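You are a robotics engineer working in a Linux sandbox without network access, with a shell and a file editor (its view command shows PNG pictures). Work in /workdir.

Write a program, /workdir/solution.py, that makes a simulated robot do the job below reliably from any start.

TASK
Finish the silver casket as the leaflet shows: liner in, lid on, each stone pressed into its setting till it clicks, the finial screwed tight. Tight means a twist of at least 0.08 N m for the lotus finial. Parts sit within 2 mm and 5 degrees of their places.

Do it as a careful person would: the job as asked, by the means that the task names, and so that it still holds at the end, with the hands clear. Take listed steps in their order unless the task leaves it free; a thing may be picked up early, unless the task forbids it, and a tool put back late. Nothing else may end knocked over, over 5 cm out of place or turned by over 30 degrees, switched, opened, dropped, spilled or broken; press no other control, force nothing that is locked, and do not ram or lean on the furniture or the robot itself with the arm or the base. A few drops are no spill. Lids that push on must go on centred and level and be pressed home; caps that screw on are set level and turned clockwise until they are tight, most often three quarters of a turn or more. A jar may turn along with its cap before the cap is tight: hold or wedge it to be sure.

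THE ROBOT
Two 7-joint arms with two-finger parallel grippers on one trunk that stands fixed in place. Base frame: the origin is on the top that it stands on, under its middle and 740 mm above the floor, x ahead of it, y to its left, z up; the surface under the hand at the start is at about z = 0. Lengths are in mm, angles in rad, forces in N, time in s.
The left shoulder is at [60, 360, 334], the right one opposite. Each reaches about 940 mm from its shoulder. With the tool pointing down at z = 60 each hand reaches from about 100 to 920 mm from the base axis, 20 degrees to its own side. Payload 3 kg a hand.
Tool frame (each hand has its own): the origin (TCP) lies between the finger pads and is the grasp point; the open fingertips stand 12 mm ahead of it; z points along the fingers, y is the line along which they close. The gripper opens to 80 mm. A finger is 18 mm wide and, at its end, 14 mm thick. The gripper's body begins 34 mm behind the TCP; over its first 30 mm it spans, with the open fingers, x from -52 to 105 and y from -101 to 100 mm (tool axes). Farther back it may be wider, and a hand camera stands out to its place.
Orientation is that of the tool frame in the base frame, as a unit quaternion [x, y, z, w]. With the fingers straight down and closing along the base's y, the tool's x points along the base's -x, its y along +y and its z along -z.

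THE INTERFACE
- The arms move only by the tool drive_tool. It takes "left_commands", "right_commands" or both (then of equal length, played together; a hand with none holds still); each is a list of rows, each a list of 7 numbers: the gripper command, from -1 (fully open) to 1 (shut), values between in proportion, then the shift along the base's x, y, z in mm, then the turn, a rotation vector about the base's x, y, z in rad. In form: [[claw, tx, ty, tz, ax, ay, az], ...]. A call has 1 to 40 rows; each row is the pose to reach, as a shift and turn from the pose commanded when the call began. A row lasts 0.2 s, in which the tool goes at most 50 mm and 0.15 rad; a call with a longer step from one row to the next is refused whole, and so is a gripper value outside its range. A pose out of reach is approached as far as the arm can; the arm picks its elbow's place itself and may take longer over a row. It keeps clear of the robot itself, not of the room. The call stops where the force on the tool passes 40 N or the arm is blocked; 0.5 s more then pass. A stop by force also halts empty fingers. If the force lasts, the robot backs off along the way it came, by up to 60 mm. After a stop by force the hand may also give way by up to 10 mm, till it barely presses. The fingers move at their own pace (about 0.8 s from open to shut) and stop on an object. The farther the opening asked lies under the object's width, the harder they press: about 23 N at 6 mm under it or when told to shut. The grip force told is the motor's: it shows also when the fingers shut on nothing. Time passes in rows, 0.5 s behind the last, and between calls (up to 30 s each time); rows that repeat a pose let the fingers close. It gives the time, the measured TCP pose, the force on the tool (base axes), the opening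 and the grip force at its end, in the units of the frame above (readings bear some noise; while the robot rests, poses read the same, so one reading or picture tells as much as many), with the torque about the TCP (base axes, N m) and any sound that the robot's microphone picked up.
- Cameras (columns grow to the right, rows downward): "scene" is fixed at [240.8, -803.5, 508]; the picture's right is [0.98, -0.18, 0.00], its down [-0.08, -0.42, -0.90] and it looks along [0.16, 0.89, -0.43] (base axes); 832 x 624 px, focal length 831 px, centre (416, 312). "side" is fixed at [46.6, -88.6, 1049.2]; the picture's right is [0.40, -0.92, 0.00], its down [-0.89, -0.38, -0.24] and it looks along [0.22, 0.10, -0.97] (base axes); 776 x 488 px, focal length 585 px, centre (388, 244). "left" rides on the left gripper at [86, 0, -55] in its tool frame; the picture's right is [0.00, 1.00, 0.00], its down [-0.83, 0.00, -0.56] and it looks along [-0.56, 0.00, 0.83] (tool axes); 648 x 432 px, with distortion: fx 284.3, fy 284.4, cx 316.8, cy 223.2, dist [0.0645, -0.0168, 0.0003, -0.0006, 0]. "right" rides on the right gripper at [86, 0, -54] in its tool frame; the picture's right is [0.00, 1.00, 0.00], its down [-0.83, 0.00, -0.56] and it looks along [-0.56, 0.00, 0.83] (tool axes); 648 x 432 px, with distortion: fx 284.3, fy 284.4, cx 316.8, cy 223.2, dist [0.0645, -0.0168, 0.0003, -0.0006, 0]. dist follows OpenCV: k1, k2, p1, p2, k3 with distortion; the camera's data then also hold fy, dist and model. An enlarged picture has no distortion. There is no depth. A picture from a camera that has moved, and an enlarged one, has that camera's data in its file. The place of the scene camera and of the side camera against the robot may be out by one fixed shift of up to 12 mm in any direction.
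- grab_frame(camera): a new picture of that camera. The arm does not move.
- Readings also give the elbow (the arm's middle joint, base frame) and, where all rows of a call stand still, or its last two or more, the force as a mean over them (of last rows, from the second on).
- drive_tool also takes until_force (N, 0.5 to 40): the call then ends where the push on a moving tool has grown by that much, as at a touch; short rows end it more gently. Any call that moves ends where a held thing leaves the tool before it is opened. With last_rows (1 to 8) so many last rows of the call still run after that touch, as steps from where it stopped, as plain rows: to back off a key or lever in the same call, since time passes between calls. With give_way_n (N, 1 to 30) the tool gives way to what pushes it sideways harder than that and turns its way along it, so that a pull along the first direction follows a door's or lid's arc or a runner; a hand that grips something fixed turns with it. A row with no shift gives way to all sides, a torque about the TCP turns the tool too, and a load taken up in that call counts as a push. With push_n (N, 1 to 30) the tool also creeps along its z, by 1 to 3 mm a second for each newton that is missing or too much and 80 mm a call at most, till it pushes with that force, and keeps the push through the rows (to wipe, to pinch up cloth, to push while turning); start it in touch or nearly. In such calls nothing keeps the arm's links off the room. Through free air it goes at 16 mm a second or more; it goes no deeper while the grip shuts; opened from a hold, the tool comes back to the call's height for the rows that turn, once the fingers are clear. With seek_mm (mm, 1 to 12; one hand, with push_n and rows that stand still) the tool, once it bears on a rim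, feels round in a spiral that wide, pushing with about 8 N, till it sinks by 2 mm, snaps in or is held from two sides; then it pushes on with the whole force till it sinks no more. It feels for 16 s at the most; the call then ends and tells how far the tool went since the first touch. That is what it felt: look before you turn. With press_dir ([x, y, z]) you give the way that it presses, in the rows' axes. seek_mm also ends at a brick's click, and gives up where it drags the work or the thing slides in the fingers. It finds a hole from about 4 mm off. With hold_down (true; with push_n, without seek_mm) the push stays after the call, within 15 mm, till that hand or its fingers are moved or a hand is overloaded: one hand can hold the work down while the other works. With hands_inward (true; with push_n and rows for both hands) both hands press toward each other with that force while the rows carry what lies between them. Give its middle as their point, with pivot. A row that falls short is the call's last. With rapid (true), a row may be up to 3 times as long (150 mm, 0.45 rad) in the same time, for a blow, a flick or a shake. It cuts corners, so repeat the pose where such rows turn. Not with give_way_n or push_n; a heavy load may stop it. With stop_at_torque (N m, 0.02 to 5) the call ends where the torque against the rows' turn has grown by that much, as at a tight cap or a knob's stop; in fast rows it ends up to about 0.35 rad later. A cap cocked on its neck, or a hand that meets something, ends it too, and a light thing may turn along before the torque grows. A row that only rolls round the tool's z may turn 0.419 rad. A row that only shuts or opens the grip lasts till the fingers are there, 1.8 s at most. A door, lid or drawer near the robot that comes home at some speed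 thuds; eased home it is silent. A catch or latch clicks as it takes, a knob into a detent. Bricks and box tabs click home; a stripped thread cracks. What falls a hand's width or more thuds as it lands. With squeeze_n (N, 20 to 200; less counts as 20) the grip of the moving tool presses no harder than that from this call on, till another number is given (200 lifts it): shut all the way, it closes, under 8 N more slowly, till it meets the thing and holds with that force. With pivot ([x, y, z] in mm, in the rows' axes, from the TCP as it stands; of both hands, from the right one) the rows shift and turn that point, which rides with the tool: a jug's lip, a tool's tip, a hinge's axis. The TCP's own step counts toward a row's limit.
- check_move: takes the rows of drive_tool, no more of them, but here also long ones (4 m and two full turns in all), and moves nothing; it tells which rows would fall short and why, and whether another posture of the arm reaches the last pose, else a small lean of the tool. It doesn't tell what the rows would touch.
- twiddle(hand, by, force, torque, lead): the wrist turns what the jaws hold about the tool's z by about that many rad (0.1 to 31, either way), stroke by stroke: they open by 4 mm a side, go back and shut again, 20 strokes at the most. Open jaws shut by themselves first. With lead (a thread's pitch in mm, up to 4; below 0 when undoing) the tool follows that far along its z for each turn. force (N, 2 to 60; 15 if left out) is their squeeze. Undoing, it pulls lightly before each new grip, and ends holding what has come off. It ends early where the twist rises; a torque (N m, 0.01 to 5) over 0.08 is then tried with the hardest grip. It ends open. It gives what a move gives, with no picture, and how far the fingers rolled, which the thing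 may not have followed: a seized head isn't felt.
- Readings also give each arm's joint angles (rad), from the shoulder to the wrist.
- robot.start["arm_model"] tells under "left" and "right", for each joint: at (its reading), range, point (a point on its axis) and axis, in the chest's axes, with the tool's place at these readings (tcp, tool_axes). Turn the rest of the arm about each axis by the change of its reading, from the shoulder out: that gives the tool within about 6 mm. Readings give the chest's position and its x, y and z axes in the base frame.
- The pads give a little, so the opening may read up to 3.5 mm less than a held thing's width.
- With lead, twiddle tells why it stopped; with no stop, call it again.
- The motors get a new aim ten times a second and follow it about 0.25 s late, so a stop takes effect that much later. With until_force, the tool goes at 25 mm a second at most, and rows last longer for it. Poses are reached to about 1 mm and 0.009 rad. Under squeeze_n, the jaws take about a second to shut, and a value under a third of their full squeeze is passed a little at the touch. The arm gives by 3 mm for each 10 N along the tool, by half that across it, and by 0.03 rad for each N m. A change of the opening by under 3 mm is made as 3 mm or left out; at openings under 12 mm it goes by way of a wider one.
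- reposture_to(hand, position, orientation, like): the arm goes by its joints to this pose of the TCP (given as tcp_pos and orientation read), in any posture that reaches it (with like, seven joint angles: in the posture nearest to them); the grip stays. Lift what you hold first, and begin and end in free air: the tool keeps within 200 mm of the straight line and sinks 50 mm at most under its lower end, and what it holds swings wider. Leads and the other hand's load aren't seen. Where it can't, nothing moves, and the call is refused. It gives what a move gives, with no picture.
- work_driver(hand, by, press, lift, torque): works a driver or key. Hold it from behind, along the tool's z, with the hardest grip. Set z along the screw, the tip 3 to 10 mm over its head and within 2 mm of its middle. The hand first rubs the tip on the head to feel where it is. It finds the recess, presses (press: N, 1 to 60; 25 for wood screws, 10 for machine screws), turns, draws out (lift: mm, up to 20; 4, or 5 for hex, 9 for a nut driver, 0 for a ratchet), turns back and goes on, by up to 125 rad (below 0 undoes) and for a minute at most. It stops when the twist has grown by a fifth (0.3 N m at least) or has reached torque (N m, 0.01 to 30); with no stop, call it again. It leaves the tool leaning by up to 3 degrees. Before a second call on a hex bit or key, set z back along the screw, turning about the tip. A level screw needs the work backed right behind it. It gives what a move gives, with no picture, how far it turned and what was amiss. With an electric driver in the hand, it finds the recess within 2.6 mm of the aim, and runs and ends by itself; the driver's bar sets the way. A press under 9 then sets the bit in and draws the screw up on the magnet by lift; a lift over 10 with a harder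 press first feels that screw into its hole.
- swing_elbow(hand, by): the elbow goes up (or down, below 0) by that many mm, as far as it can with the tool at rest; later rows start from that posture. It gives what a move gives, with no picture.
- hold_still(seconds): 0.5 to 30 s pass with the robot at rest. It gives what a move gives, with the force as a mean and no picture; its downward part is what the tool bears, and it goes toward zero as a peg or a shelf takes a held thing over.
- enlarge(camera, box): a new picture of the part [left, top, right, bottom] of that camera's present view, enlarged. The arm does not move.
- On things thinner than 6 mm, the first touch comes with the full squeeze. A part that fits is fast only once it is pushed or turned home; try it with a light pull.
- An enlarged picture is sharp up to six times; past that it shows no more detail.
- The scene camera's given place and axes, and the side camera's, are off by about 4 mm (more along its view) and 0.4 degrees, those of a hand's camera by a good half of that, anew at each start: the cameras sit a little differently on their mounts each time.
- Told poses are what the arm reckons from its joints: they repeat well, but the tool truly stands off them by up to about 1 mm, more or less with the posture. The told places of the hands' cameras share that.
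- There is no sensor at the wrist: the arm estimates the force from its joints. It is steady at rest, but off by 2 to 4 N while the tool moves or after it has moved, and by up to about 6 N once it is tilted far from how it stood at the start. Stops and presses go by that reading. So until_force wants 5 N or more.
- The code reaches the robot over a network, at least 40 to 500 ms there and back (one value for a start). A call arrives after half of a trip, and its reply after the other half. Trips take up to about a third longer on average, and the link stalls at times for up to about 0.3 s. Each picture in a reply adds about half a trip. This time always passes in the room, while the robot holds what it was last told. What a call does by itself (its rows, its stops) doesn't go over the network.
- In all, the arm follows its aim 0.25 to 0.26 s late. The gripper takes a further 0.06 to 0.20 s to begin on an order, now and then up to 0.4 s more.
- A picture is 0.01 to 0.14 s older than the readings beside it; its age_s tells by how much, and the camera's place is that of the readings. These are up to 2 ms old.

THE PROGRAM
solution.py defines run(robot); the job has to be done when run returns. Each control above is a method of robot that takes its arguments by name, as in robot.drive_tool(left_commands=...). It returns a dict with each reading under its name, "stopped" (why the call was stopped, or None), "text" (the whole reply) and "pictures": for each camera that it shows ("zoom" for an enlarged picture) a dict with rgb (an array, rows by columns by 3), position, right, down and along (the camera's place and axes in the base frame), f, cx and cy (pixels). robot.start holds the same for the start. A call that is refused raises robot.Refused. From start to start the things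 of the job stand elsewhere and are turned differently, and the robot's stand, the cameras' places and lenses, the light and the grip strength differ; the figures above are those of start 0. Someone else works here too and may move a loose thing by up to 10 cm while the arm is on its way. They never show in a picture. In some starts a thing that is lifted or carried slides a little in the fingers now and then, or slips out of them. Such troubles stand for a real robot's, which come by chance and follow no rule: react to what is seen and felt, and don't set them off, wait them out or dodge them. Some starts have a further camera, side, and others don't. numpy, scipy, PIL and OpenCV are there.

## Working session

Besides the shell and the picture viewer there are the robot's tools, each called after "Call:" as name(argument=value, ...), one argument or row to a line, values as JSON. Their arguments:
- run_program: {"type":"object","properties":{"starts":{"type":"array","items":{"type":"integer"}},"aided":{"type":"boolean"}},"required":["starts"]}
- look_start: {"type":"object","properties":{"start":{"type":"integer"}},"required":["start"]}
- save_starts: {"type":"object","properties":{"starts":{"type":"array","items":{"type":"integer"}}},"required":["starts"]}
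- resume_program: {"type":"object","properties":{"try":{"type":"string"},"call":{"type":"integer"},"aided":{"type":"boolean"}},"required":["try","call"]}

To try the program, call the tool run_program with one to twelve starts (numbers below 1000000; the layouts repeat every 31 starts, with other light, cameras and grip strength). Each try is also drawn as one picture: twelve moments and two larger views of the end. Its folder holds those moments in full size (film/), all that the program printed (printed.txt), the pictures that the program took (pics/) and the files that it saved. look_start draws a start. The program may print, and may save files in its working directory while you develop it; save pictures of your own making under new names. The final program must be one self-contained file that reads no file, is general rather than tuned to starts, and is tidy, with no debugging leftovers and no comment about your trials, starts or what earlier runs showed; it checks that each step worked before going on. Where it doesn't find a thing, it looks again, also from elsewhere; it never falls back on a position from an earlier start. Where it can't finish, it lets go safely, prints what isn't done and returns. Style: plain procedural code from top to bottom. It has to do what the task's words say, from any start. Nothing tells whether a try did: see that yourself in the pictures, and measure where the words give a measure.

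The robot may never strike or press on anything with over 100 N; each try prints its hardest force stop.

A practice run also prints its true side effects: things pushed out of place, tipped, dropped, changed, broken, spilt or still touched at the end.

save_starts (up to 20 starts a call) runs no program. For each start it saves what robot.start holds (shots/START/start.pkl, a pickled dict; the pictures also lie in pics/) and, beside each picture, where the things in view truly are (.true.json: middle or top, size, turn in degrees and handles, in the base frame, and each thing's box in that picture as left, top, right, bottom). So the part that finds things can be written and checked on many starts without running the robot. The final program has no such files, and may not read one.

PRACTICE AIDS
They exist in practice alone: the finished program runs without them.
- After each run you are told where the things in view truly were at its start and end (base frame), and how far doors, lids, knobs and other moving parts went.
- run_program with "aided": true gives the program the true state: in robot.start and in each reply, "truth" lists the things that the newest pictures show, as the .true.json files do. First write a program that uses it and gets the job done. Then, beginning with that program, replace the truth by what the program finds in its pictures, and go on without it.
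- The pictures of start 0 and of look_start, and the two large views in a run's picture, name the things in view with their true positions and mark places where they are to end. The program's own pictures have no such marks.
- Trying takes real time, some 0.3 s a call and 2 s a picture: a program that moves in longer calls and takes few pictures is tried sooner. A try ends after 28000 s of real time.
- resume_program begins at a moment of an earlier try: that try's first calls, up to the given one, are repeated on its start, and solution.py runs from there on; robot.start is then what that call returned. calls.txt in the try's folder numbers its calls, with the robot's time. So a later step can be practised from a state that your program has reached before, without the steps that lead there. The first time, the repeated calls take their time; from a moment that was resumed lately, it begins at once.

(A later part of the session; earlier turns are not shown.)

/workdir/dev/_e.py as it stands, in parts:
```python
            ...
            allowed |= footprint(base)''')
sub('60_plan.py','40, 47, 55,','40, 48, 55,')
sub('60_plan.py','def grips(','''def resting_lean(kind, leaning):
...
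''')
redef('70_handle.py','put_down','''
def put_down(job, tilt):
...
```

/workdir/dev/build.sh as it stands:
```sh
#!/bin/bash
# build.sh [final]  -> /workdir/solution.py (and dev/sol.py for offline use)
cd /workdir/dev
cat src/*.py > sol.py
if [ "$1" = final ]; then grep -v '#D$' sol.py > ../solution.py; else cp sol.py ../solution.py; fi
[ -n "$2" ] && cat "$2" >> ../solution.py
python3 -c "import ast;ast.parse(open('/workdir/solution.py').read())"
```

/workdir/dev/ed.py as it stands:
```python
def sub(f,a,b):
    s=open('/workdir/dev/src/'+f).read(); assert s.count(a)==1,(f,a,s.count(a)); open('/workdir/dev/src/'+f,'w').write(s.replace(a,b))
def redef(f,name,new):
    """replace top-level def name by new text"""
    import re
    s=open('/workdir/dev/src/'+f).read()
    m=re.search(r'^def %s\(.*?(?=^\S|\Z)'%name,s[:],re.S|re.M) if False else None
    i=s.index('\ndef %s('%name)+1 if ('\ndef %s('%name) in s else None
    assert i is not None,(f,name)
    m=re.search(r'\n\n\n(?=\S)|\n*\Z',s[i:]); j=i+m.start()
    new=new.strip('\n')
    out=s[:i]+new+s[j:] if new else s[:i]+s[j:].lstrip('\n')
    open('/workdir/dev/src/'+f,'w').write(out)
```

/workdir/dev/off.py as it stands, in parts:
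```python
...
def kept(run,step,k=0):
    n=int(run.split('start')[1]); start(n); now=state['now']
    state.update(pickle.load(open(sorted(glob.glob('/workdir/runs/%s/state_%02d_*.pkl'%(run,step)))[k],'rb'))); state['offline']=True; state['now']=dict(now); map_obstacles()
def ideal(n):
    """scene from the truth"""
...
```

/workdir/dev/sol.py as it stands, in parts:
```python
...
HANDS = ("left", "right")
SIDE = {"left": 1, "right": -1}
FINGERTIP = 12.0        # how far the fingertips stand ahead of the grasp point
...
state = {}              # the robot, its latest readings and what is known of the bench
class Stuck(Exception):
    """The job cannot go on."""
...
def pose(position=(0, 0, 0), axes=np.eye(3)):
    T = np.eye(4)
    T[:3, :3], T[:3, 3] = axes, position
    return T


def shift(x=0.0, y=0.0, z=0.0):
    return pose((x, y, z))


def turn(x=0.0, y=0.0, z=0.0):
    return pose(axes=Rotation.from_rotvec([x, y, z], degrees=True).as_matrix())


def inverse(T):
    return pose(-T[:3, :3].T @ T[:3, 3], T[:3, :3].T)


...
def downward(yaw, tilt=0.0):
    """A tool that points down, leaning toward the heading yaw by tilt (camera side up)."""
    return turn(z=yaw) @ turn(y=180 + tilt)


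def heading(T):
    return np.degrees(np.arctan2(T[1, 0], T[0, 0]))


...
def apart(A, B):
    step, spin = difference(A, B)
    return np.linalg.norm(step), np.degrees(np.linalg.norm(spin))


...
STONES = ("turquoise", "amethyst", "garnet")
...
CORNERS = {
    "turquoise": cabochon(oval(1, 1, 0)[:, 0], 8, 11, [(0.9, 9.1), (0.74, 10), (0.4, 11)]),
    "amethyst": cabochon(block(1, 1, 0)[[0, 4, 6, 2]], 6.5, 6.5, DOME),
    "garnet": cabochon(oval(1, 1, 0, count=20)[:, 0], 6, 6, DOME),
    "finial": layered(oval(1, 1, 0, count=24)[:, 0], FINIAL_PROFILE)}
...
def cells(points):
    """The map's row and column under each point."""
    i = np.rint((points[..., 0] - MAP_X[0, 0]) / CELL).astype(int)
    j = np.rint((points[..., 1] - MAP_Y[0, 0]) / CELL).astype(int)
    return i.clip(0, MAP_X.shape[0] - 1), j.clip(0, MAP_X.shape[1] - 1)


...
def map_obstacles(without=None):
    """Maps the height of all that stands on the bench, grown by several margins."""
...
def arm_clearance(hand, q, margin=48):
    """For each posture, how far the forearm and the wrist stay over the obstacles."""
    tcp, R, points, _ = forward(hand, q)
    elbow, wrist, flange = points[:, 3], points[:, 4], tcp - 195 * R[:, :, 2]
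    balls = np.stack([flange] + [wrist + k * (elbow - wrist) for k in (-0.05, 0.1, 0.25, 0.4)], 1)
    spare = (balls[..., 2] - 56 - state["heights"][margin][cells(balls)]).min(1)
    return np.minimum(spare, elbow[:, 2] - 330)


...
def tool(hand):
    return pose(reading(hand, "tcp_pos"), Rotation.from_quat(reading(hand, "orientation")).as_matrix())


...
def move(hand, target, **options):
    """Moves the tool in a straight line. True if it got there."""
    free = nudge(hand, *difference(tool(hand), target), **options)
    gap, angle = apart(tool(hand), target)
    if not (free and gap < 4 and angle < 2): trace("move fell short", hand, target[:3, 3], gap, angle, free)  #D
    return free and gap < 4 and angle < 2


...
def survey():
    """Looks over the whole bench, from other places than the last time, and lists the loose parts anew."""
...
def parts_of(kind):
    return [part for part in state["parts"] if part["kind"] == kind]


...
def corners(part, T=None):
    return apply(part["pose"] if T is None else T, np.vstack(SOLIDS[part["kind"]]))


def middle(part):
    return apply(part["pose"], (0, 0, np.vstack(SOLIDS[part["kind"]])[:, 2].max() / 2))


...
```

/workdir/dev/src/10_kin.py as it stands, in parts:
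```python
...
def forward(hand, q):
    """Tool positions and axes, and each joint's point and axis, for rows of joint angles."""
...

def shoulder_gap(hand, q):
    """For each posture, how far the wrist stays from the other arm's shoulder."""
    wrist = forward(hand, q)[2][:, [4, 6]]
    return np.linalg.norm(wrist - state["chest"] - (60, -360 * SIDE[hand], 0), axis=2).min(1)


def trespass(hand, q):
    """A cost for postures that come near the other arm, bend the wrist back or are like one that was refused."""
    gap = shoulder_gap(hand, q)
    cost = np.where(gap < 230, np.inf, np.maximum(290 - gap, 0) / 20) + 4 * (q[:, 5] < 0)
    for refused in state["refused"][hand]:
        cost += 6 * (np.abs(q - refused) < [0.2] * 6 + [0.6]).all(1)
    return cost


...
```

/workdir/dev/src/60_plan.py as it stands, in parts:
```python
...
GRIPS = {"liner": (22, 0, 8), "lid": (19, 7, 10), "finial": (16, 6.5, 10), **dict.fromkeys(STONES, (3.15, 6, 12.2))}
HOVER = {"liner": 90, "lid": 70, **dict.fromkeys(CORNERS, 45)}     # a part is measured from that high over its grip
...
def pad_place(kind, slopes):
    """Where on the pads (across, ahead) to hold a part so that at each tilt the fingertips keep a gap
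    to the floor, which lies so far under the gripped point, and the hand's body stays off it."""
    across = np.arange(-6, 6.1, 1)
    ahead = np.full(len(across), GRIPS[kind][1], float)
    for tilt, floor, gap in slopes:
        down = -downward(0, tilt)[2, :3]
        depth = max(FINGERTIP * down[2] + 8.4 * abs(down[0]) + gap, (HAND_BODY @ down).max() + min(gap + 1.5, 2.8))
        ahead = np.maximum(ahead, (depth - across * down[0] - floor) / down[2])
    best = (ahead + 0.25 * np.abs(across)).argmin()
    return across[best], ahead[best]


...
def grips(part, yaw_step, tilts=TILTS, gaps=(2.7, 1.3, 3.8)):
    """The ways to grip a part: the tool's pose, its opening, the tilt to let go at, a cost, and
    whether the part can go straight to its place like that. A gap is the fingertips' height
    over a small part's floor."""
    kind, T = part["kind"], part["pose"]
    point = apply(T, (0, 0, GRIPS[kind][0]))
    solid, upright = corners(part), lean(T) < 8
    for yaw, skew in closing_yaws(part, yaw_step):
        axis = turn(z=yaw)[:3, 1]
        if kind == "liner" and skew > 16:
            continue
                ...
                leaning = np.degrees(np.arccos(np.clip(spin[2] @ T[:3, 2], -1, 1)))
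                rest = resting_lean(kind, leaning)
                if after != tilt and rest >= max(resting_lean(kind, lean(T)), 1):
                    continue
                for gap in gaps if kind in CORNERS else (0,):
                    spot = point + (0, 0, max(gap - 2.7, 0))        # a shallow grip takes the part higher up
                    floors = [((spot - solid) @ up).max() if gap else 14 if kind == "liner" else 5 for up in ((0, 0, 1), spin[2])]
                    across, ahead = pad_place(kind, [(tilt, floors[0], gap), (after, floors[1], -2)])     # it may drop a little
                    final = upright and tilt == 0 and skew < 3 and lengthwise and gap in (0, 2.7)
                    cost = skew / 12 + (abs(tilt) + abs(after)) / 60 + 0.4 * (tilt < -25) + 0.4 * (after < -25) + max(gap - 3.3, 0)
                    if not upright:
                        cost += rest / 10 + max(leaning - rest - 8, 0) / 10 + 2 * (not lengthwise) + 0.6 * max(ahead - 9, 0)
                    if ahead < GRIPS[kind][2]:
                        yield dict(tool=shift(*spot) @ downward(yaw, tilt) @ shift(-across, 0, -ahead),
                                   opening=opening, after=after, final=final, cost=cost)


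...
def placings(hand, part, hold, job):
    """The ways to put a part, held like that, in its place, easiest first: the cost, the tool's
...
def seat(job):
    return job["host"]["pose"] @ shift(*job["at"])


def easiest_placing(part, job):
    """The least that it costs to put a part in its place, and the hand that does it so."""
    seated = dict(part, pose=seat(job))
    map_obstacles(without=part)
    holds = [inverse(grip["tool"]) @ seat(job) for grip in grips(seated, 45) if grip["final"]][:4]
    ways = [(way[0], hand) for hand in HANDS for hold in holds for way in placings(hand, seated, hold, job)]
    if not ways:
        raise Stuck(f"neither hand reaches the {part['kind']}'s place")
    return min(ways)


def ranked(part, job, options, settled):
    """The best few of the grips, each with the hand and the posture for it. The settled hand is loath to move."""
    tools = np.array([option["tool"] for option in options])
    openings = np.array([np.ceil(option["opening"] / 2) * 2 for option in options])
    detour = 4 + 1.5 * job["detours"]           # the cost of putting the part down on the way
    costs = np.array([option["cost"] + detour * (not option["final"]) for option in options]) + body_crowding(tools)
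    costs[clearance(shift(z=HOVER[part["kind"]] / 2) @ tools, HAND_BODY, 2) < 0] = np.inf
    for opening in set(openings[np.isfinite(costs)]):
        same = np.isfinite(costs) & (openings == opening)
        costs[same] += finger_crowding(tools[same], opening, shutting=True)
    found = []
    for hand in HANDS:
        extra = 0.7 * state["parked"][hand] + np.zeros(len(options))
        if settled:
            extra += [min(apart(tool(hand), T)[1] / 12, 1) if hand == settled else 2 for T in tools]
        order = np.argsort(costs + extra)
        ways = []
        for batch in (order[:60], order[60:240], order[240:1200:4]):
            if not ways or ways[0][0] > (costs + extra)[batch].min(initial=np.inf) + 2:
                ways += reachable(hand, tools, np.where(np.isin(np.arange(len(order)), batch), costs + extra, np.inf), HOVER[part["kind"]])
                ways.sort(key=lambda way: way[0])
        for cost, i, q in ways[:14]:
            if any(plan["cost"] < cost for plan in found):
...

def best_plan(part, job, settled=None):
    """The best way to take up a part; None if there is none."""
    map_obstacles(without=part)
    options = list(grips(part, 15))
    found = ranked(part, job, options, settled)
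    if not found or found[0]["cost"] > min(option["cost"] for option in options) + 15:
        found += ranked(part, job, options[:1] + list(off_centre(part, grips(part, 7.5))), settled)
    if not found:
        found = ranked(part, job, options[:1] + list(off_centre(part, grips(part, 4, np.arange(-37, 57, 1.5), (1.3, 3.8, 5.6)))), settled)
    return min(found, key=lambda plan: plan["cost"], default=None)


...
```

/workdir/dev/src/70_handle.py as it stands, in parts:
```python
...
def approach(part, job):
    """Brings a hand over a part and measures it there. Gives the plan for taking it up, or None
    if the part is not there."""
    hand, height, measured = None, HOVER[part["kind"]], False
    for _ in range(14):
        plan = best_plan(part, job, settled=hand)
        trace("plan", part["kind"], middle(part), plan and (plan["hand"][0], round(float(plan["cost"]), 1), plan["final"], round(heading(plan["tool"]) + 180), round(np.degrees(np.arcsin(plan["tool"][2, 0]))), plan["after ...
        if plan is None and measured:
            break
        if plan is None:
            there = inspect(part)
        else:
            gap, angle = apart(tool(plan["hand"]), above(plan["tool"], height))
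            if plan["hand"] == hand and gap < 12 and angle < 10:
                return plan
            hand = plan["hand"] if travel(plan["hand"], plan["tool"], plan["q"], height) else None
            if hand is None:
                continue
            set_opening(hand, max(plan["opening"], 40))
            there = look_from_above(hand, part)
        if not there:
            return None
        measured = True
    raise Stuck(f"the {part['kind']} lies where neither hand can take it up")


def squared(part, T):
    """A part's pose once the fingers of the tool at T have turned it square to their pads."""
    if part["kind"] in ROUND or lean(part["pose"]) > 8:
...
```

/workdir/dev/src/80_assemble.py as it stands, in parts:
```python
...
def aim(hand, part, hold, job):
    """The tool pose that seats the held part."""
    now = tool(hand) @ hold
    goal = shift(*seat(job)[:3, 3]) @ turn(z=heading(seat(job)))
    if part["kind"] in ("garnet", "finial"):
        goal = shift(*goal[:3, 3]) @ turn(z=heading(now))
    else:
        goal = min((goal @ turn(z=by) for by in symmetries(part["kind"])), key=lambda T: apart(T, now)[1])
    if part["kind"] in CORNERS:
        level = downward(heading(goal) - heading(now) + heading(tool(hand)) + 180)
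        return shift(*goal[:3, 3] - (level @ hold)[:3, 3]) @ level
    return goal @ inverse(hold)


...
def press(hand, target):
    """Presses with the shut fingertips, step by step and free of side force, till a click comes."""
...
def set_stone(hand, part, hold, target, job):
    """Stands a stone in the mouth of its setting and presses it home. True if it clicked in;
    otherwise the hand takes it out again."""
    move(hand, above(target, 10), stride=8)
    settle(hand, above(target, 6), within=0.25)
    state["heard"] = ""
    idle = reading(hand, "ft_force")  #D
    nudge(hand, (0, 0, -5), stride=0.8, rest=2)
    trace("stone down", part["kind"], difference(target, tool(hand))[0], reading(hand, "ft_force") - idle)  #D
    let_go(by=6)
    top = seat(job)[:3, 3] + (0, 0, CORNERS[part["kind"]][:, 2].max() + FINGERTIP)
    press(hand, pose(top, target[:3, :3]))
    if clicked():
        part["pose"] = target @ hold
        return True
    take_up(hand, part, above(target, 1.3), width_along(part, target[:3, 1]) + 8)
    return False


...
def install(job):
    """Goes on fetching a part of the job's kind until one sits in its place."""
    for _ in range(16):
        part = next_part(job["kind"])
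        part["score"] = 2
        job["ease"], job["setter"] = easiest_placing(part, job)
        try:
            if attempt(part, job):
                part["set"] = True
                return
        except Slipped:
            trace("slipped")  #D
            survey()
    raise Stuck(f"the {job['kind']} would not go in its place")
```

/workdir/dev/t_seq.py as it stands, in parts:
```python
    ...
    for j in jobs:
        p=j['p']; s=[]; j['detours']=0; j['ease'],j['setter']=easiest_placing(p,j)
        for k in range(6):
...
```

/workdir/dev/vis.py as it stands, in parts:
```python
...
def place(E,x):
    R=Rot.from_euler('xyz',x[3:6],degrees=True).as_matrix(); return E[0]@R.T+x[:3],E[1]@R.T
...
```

```bash
cd /workdir/dev; cat > _a.py <<'E'
from ed import *
# own shoulder limit for a wrist that is bent back
sub('10_kin.py','''def shoulder_gap(hand, q):
    """For each posture, how far the wrist stays from the other arm's shoulder."""
    wrist = forward(hand, q)[2][:, [4, 6]]
    return np.linalg.norm(wrist - state["chest"] - (60, -360 * SIDE[hand], 0), axis=2).min(1)
''','''def shoulder_gap(hand, q, own=False):
    """For each posture, how far the wrist stays from the other arm's shoulder, or from its own."""
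    wrist = forward(hand, q)[2][:, [4, 6]]
    return np.linalg.norm(wrist - state["chest"] - (60, SIDE[hand] * (360 if own else -360), 0), axis=2).min(1)
''')
sub('10_kin.py','''    cost = np.where(gap < 230, np.inf, np.maximum(290 - gap, 0) / 20) + 4 * (q[:, 5] < 0)
''','''    cost = np.where(gap < 230, np.inf, np.maximum(290 - gap, 0) / 20)
    cost += np.where(q[:, 5] > 0, 0, np.where(shoulder_gap(hand, q, own=True) > 196, 4, np.inf))
''')
sub('60_plan.py','''    """The ways to grip a part: the tool's pose, its opening, the tilt to let go at, a cost, and
    whether the part can go straight to its place like that.''','''    """The ways to grip a part: the tool's pose, its opening, the tilt to let go at, a cost, and
    whether the part sits square enough in it to go straight to its place.''')
sub('60_plan.py','final = upright and tilt == 0 and skew < 3','final = upright and skew < 3')
redef('60_plan.py','easiest_placing','''
def easiest_placing(part, job):
    """The least that it costs to put a part in its place, the hand that does it so, and the tool's
    tilt: none, but for a stone whose setting lies close under a shoulder."""
    seated = dict(part, pose=seat(job))
    map_obstacles(without=part)
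    for tilt in (0, -10, -20) if part["kind"] in STONES else (0,):
        holds = [inverse(grip["tool"]) @ seat(job) for grip in grips(seated, 45, [tilt]) if grip["final"]][:4]
        ways = [(way[0], hand, tilt) for hand in HANDS for hold in holds for way in placings(hand, seated, hold, job)]
        if ways:
            return min(ways)
    raise Stuck(f"neither hand reaches the {part['kind']}'s place")
''')
sub('60_plan.py','''def ranked(part, job, options, settled):
    """The best few of the grips, each with the hand and the posture for it. The settled hand is loath to move."""
    tools = np.array([option["tool"] for option in options])
''','''def ranked(part, job, options, settled, loyalty):
    """The best few of the grips, each with the hand and the posture for it. Loyalty is the cost of
    turning the settled hand from where it is."""
    options = [dict(option, final=option["final"] and option["after"] == job["tilt"]) for option in options]
    sunk = np.clip(state["heights"][2][cells(middle(part))] - corners(part)[:, 2].min(), 0, 1.2)
    tools = shift(z=sunk) @ np.array([option["tool"] for option in options])    # a part rests on its floor
''')
sub('60_plan.py','''            extra += [min(apart(tool(hand), T)[1] / 12, 1) if hand == settled else 2 for T in tools]''',
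'''            extra += [loyalty * (min(apart(tool(hand), T)[1] / 12, 1) if hand == settled else 2) for T in tools]''')
sub('60_plan.py','def best_plan(part, job, settled=None):','def best_plan(part, job, settled=None, loyalty=0):')
s=open('src/60_plan.py').read().replace(', settled)\n',', settled, loyalty)\n'); open('src/60_plan.py','w').write(s)
sub('70_handle.py','''    if the part is not there."""
    hand, height, measured = None, HOVER[part["kind"]], False''','''    if the part is not there or out of the hands' reach."""
    hand, height, looks = None, HOVER[part["kind"]], 0''')
sub('70_handle.py','best_plan(part, job, settled=hand)','best_plan(part, job, hand, looks ** 2)')
sub('70_handle.py','if plan is None and measured:','if plan is None and looks:')
sub('70_handle.py','''        if not there:
            return None
        measured = True
    raise Stuck(f"the {part['kind']} lies where neither hand can take it up")
''','''        if not there:
            state["missing"].append((part["kind"], middle(part)))
            survey()
            return None
        looks += 1
    part["score"] = 0       # others of its kind come first
    return None
''')
sub('80_assemble.py','''    if plan is None:
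        state["missing"].append((part["kind"], middle(part)))
        survey()
        return False
''','''    if plan is None:
        return False
''')
sub('80_assemble.py','job["ease"], job["setter"] = ','job["ease"], job["setter"], job["tilt"] = ')
sub('80_assemble.py','''heading(tool(hand)) + 180)
        return shift(*goal[:3, 3] - (level @ hold)[:3, 3]) @ level''','''heading(tool(hand)) + 180, job["tilt"])
        return shift(*goal[:3, 3] - (upright @ hold)[:3, 3]) @ upright''')
sub('80_assemble.py','        level = downward(heading(goal)','        upright = downward(heading(goal)')
sub('80_assemble.py','''    top = seat(job)[:3, 3] + (0, 0, CORNERS[part["kind"]][:, 2].max() + FINGERTIP)
    press(hand, pose(top, target[:3, :3]))''','''    top = seat(job)[:3, 3] + (0, 0, CORNERS[part["kind"]][:, 2].max())
    press(hand, pose(top, target[:3, :3]) @ shift(z=-FINGERTIP))''')
E
python3 _a.py; sed -i "s/j\['ease'\],j\['setter'\]=/j['ease'],j['setter'],j['tilt']=/; s/s=\[\]; j\['detours'\]=0;/s=[]; j['detours']=0;/" t_seq.py; ./build.sh dev; grep -n "settled, loyalty" src/60_plan.py | cut -c1-80
cat > _b.py <<'E'
from off import *
jobs=ideal(28)
for j in jobs:
    j['detours']=0; e=easiest_placing(j['p'],j); j['ease'],j['setter'],j['tilt']=e
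    print(j['kind'],seat(j)[:3,3],e)
    j['p']['pose']=seat(j)
kept('035_start27',7)
p=max([p for p in parts_of('garnet') if not p.get('set')],key=lambda p:-abs(middle(p)[0]-85))
job=dict(kind='garnet',host=parts_of('lid')[0],at=state['steps'][0][2],proud=1.5,detours=0)
job['ease'],job['setter'],job['tilt']=easiest_placing(p,job)
for z in (-.62,0,-1,.5):
    p['pose']=shift(84.91,4.55,z)@turn(.58,0,0)@turn(z=-125.7)
    o=best_plan(p,job,'right',1); print(z,'  plan',o and (o['hand'],o['cost'],round(heading(o['tool'])+180),np.degrees(np.arcsin(o['tool'][2,0])),o['opening']))
E
python3 _b.py
```

```text
151:def ranked(part, job, options, settled, loyalty):
191:    found = ranked(part, job, options, settled, loyalty)
193:        found += ranked(part, job, options[:1] + list(off_centre(part, grips
195:        found = ranked(part, job, options[:1] + list(off_centre(part, grips(
liner [263. 460.  16.] (10.27889668233685, 'left', 0)
lid [263. 460.  46.] (9.977499155387045, 'left', 0)
turquoise [263. 429.  56.] (11.911288712047488, 'left', 0)
turquoise [263. 491.  56.] (10.369814715318949, 'left', 0)
amethyst [292. 460.  56.] (9.994115974780156, 'left', 0)
amethyst [234. 460.  56.] (11.872827049167293, 'left', 0)
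garnet [292. 414.  56.] (10.101804112207983, 'left', 0)
garnet [234. 414.  56.] (12.428594228308212, 'left', 0)
garnet [292. 506.  56.] (9.923996516647257, 'left', 0)
garnet [234. 506.  56.] (10.55726452774139, 'left', 0)
finial [263. 460.  70.] (9.977070239439225, 'left', 0)
-0.62   plan ('right', 7.203684286083807, 360, 40.00000000000001, 22.06299392252649)
0   plan ('right', 7.203684286083807, 360, 40.00000000000001, 22.06299392252649)
-1   plan ('right', 7.203684286083807, 360, 40.00000000000001, 22.06299392252649)
0.5   plan ('right', 7.203917287559689, 360, 40.00000000000001, 22.06299392252649)
```

```bash
cd /workdir/dev; cat > _b.py <<'E'
from off import *
jobs=ideal(28)
for j in jobs:
    j['detours']=0; p=j['p']
    if j['kind']=='garnet' and seat(j)[0,3]<240 and seat(j)[1,3]<420 or j['kind']=='amethyst':
        seated=dict(p,pose=seat(j)); map_obstacles(without=p)
        for tilt in (0,-10):
          holds = [inverse(grip["tool"]) @ seat(j) for grip in grips(seated, 45, [tilt]) if grip["final"]][:1]
          for hand in HANDS:
            for w in placings(hand,seated,holds[0],j)[:3]:
                print(j['kind'],tilt,hand,round(w[0],1),round(heading(w[1])+180),w[2],w[3],shoulder_gap(hand,w[2][None],True),forward(hand,w[2][None])[2][0,[4,6]].round().tolist())
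    j['p']['pose']=seat(j)
E
python3 _b.py
```

```text
amethyst 0 left 10.0 180 [ 0.69  0.24 -1.26  2.68 -2.6  -0.45 -1.06] 39.8 [280.55] [[335.0, 537.0, 319.0], [292.0, 460.0, 212.0]]
amethyst 0 left 10.2 360 [-1.57  0.28  1.35  2.7   2.5  -0.46 -2.78] 39.8 [280.61] [[374.0, 429.0, 319.0], [292.0, 460.0, 212.0]]Traceback (most recent call last):
  File "/workdir/dev/_b.py", line 10, in <module>
    for w in placings(hand,seated,holds[0],j)[:3]:
                                  ~~~~~^^^
IndexError: list index out of range
```

```bash
cd /workdir/dev; cat > _a.py <<'E'
from ed import *
sub('10_kin.py','''def shoulder_gap(hand, q, own=False):
    """For each posture, how far the wrist stays from the other arm's shoulder, or from its own."""
    wrist = forward(hand, q)[2][:, [4, 6]]
    return np.linalg.norm(wrist - state["chest"] - (60, SIDE[hand] * (360 if own else -360), 0), axis=2).min(1)
''','''def shoulder_gap(hand, q):
    """For each posture, how far the wrist stays from the other arm's shoulder."""
    wrist = forward(hand, q)[2][:, [4, 6]]
    return np.linalg.norm(wrist - state["chest"] - (60, -360 * SIDE[hand], 0), axis=2).min(1)
''')
sub('10_kin.py','''    cost += np.where(q[:, 5] > 0, 0, np.where(shoulder_gap(hand, q, own=True) > 196, 4, np.inf))
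''','''    tcp, R, points, _ = forward(hand, q)
    cramped = np.linalg.norm((tcp - 207 * R[:, :, 2] - points[:, 0])[:, :2], axis=1) < 194
    cost += np.where(q[:, 5] > 0, 0, np.where(cramped, np.inf, 4))
''')
sub('10_kin.py','"""A cost for postures that come near the other arm, bend the wrist back or are like one that was refused."""','"""A cost for postures that come near a shoulder, bend the wrist back or are like one that was refused."""')
sub('60_plan.py','best = (ahead + 0.25 * np.abs(across)).argmin()','best = (ahead + 0.25 * np.abs(across) + 9 * (ahead >= GRIPS[kind][2])).argmin()')
E
python3 _a.py; ./build.sh dev; python3 _b.py
```

```text
Traceback (most recent call last):
  File "/workdir/dev/_b.py", line 11, in <module>
    print(j['kind'],tilt,hand,round(w[0],1),round(heading(w[1])+180),w[2],w[3],shoulder_gap(hand,w[2][None],True),forward(hand,w[2][None])[2][0,[4,6]].round().tolist())
                                                                               ~~~~~~~~~~~~^^^^^^^^^^^^^^^^^^^^^^
TypeError: shoulder_gap() takes 2 positional arguments but 3 were given
```

```bash
cd /workdir/dev; sed -i 's/,shoulder_gap(hand,w\[2\]\[None\],True),forward.*$/)/' _b.py; cat >> _b.py <<'E'
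for j in ideal(28):
    j['detours']=0; e=easiest_placing(j['p'],j); j['ease'],j['setter'],j['tilt']=e
    print(j['kind'],seat(j)[:3,3],e)
    j['p']['pose']=seat(j)
E
python3 _b.py
```

```text
amethyst 0 left 10.0 180 [ 0.69  0.24 -1.26  2.68 -2.6  -0.45 -1.06] 39.8
amethyst 0 left 10.2 360 [-1.57  0.28  1.35  2.7   2.5  -0.46 -2.78] 39.8
amethyst -10 left 10.2 360 [-2.05  0.31  1.87  2.87  2.18 -0.32 -2.42] 38.52366227145127
amethyst 0 left 11.9 180 [ 1.02  0.36 -1.81  2.91 -2.29 -0.47 -1.6 ] 39.8
garnet -10 left 12.4 240 [-1.79  0.34  1.54  2.81  2.67 -0.49  1.25] 38.523662271451286
garnet -10 left 12.4 210 [ 0.78  0.2  -1.25  2.78 -2.73 -0.51 -0.34] 38.523662271451286
garnet -10 left 12.6 225 [ 0.59  0.14 -1.09  2.79 -2.78 -0.49 -0.06] 38.523662271451286
liner [263. 460.  16.] (10.27889668233685, 'left', 0)
lid [263. 460.  46.] (9.977499155387045, 'left', 0)
turquoise [263. 429.  56.] (11.911288712047488, 'left', 0)
turquoise [263. 491.  56.] (10.369814715318949, 'left', 0)
amethyst [292. 460.  56.] (9.994115974780156, 'left', 0)
amethyst [234. 460.  56.] (11.872827049167293, 'left', 0)
garnet [292. 414.  56.] (10.101804112207983, 'left', 0)
garnet [234. 414.  56.] (12.401493411716045, 'left', -10)
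garnet [292. 506.  56.] (9.923996516647257, 'left', 0)
garnet [234. 506.  56.] (10.55726452774139, 'left', 0)
finial [263. 460.  70.] (9.977070239439225, 'left', 0)
```

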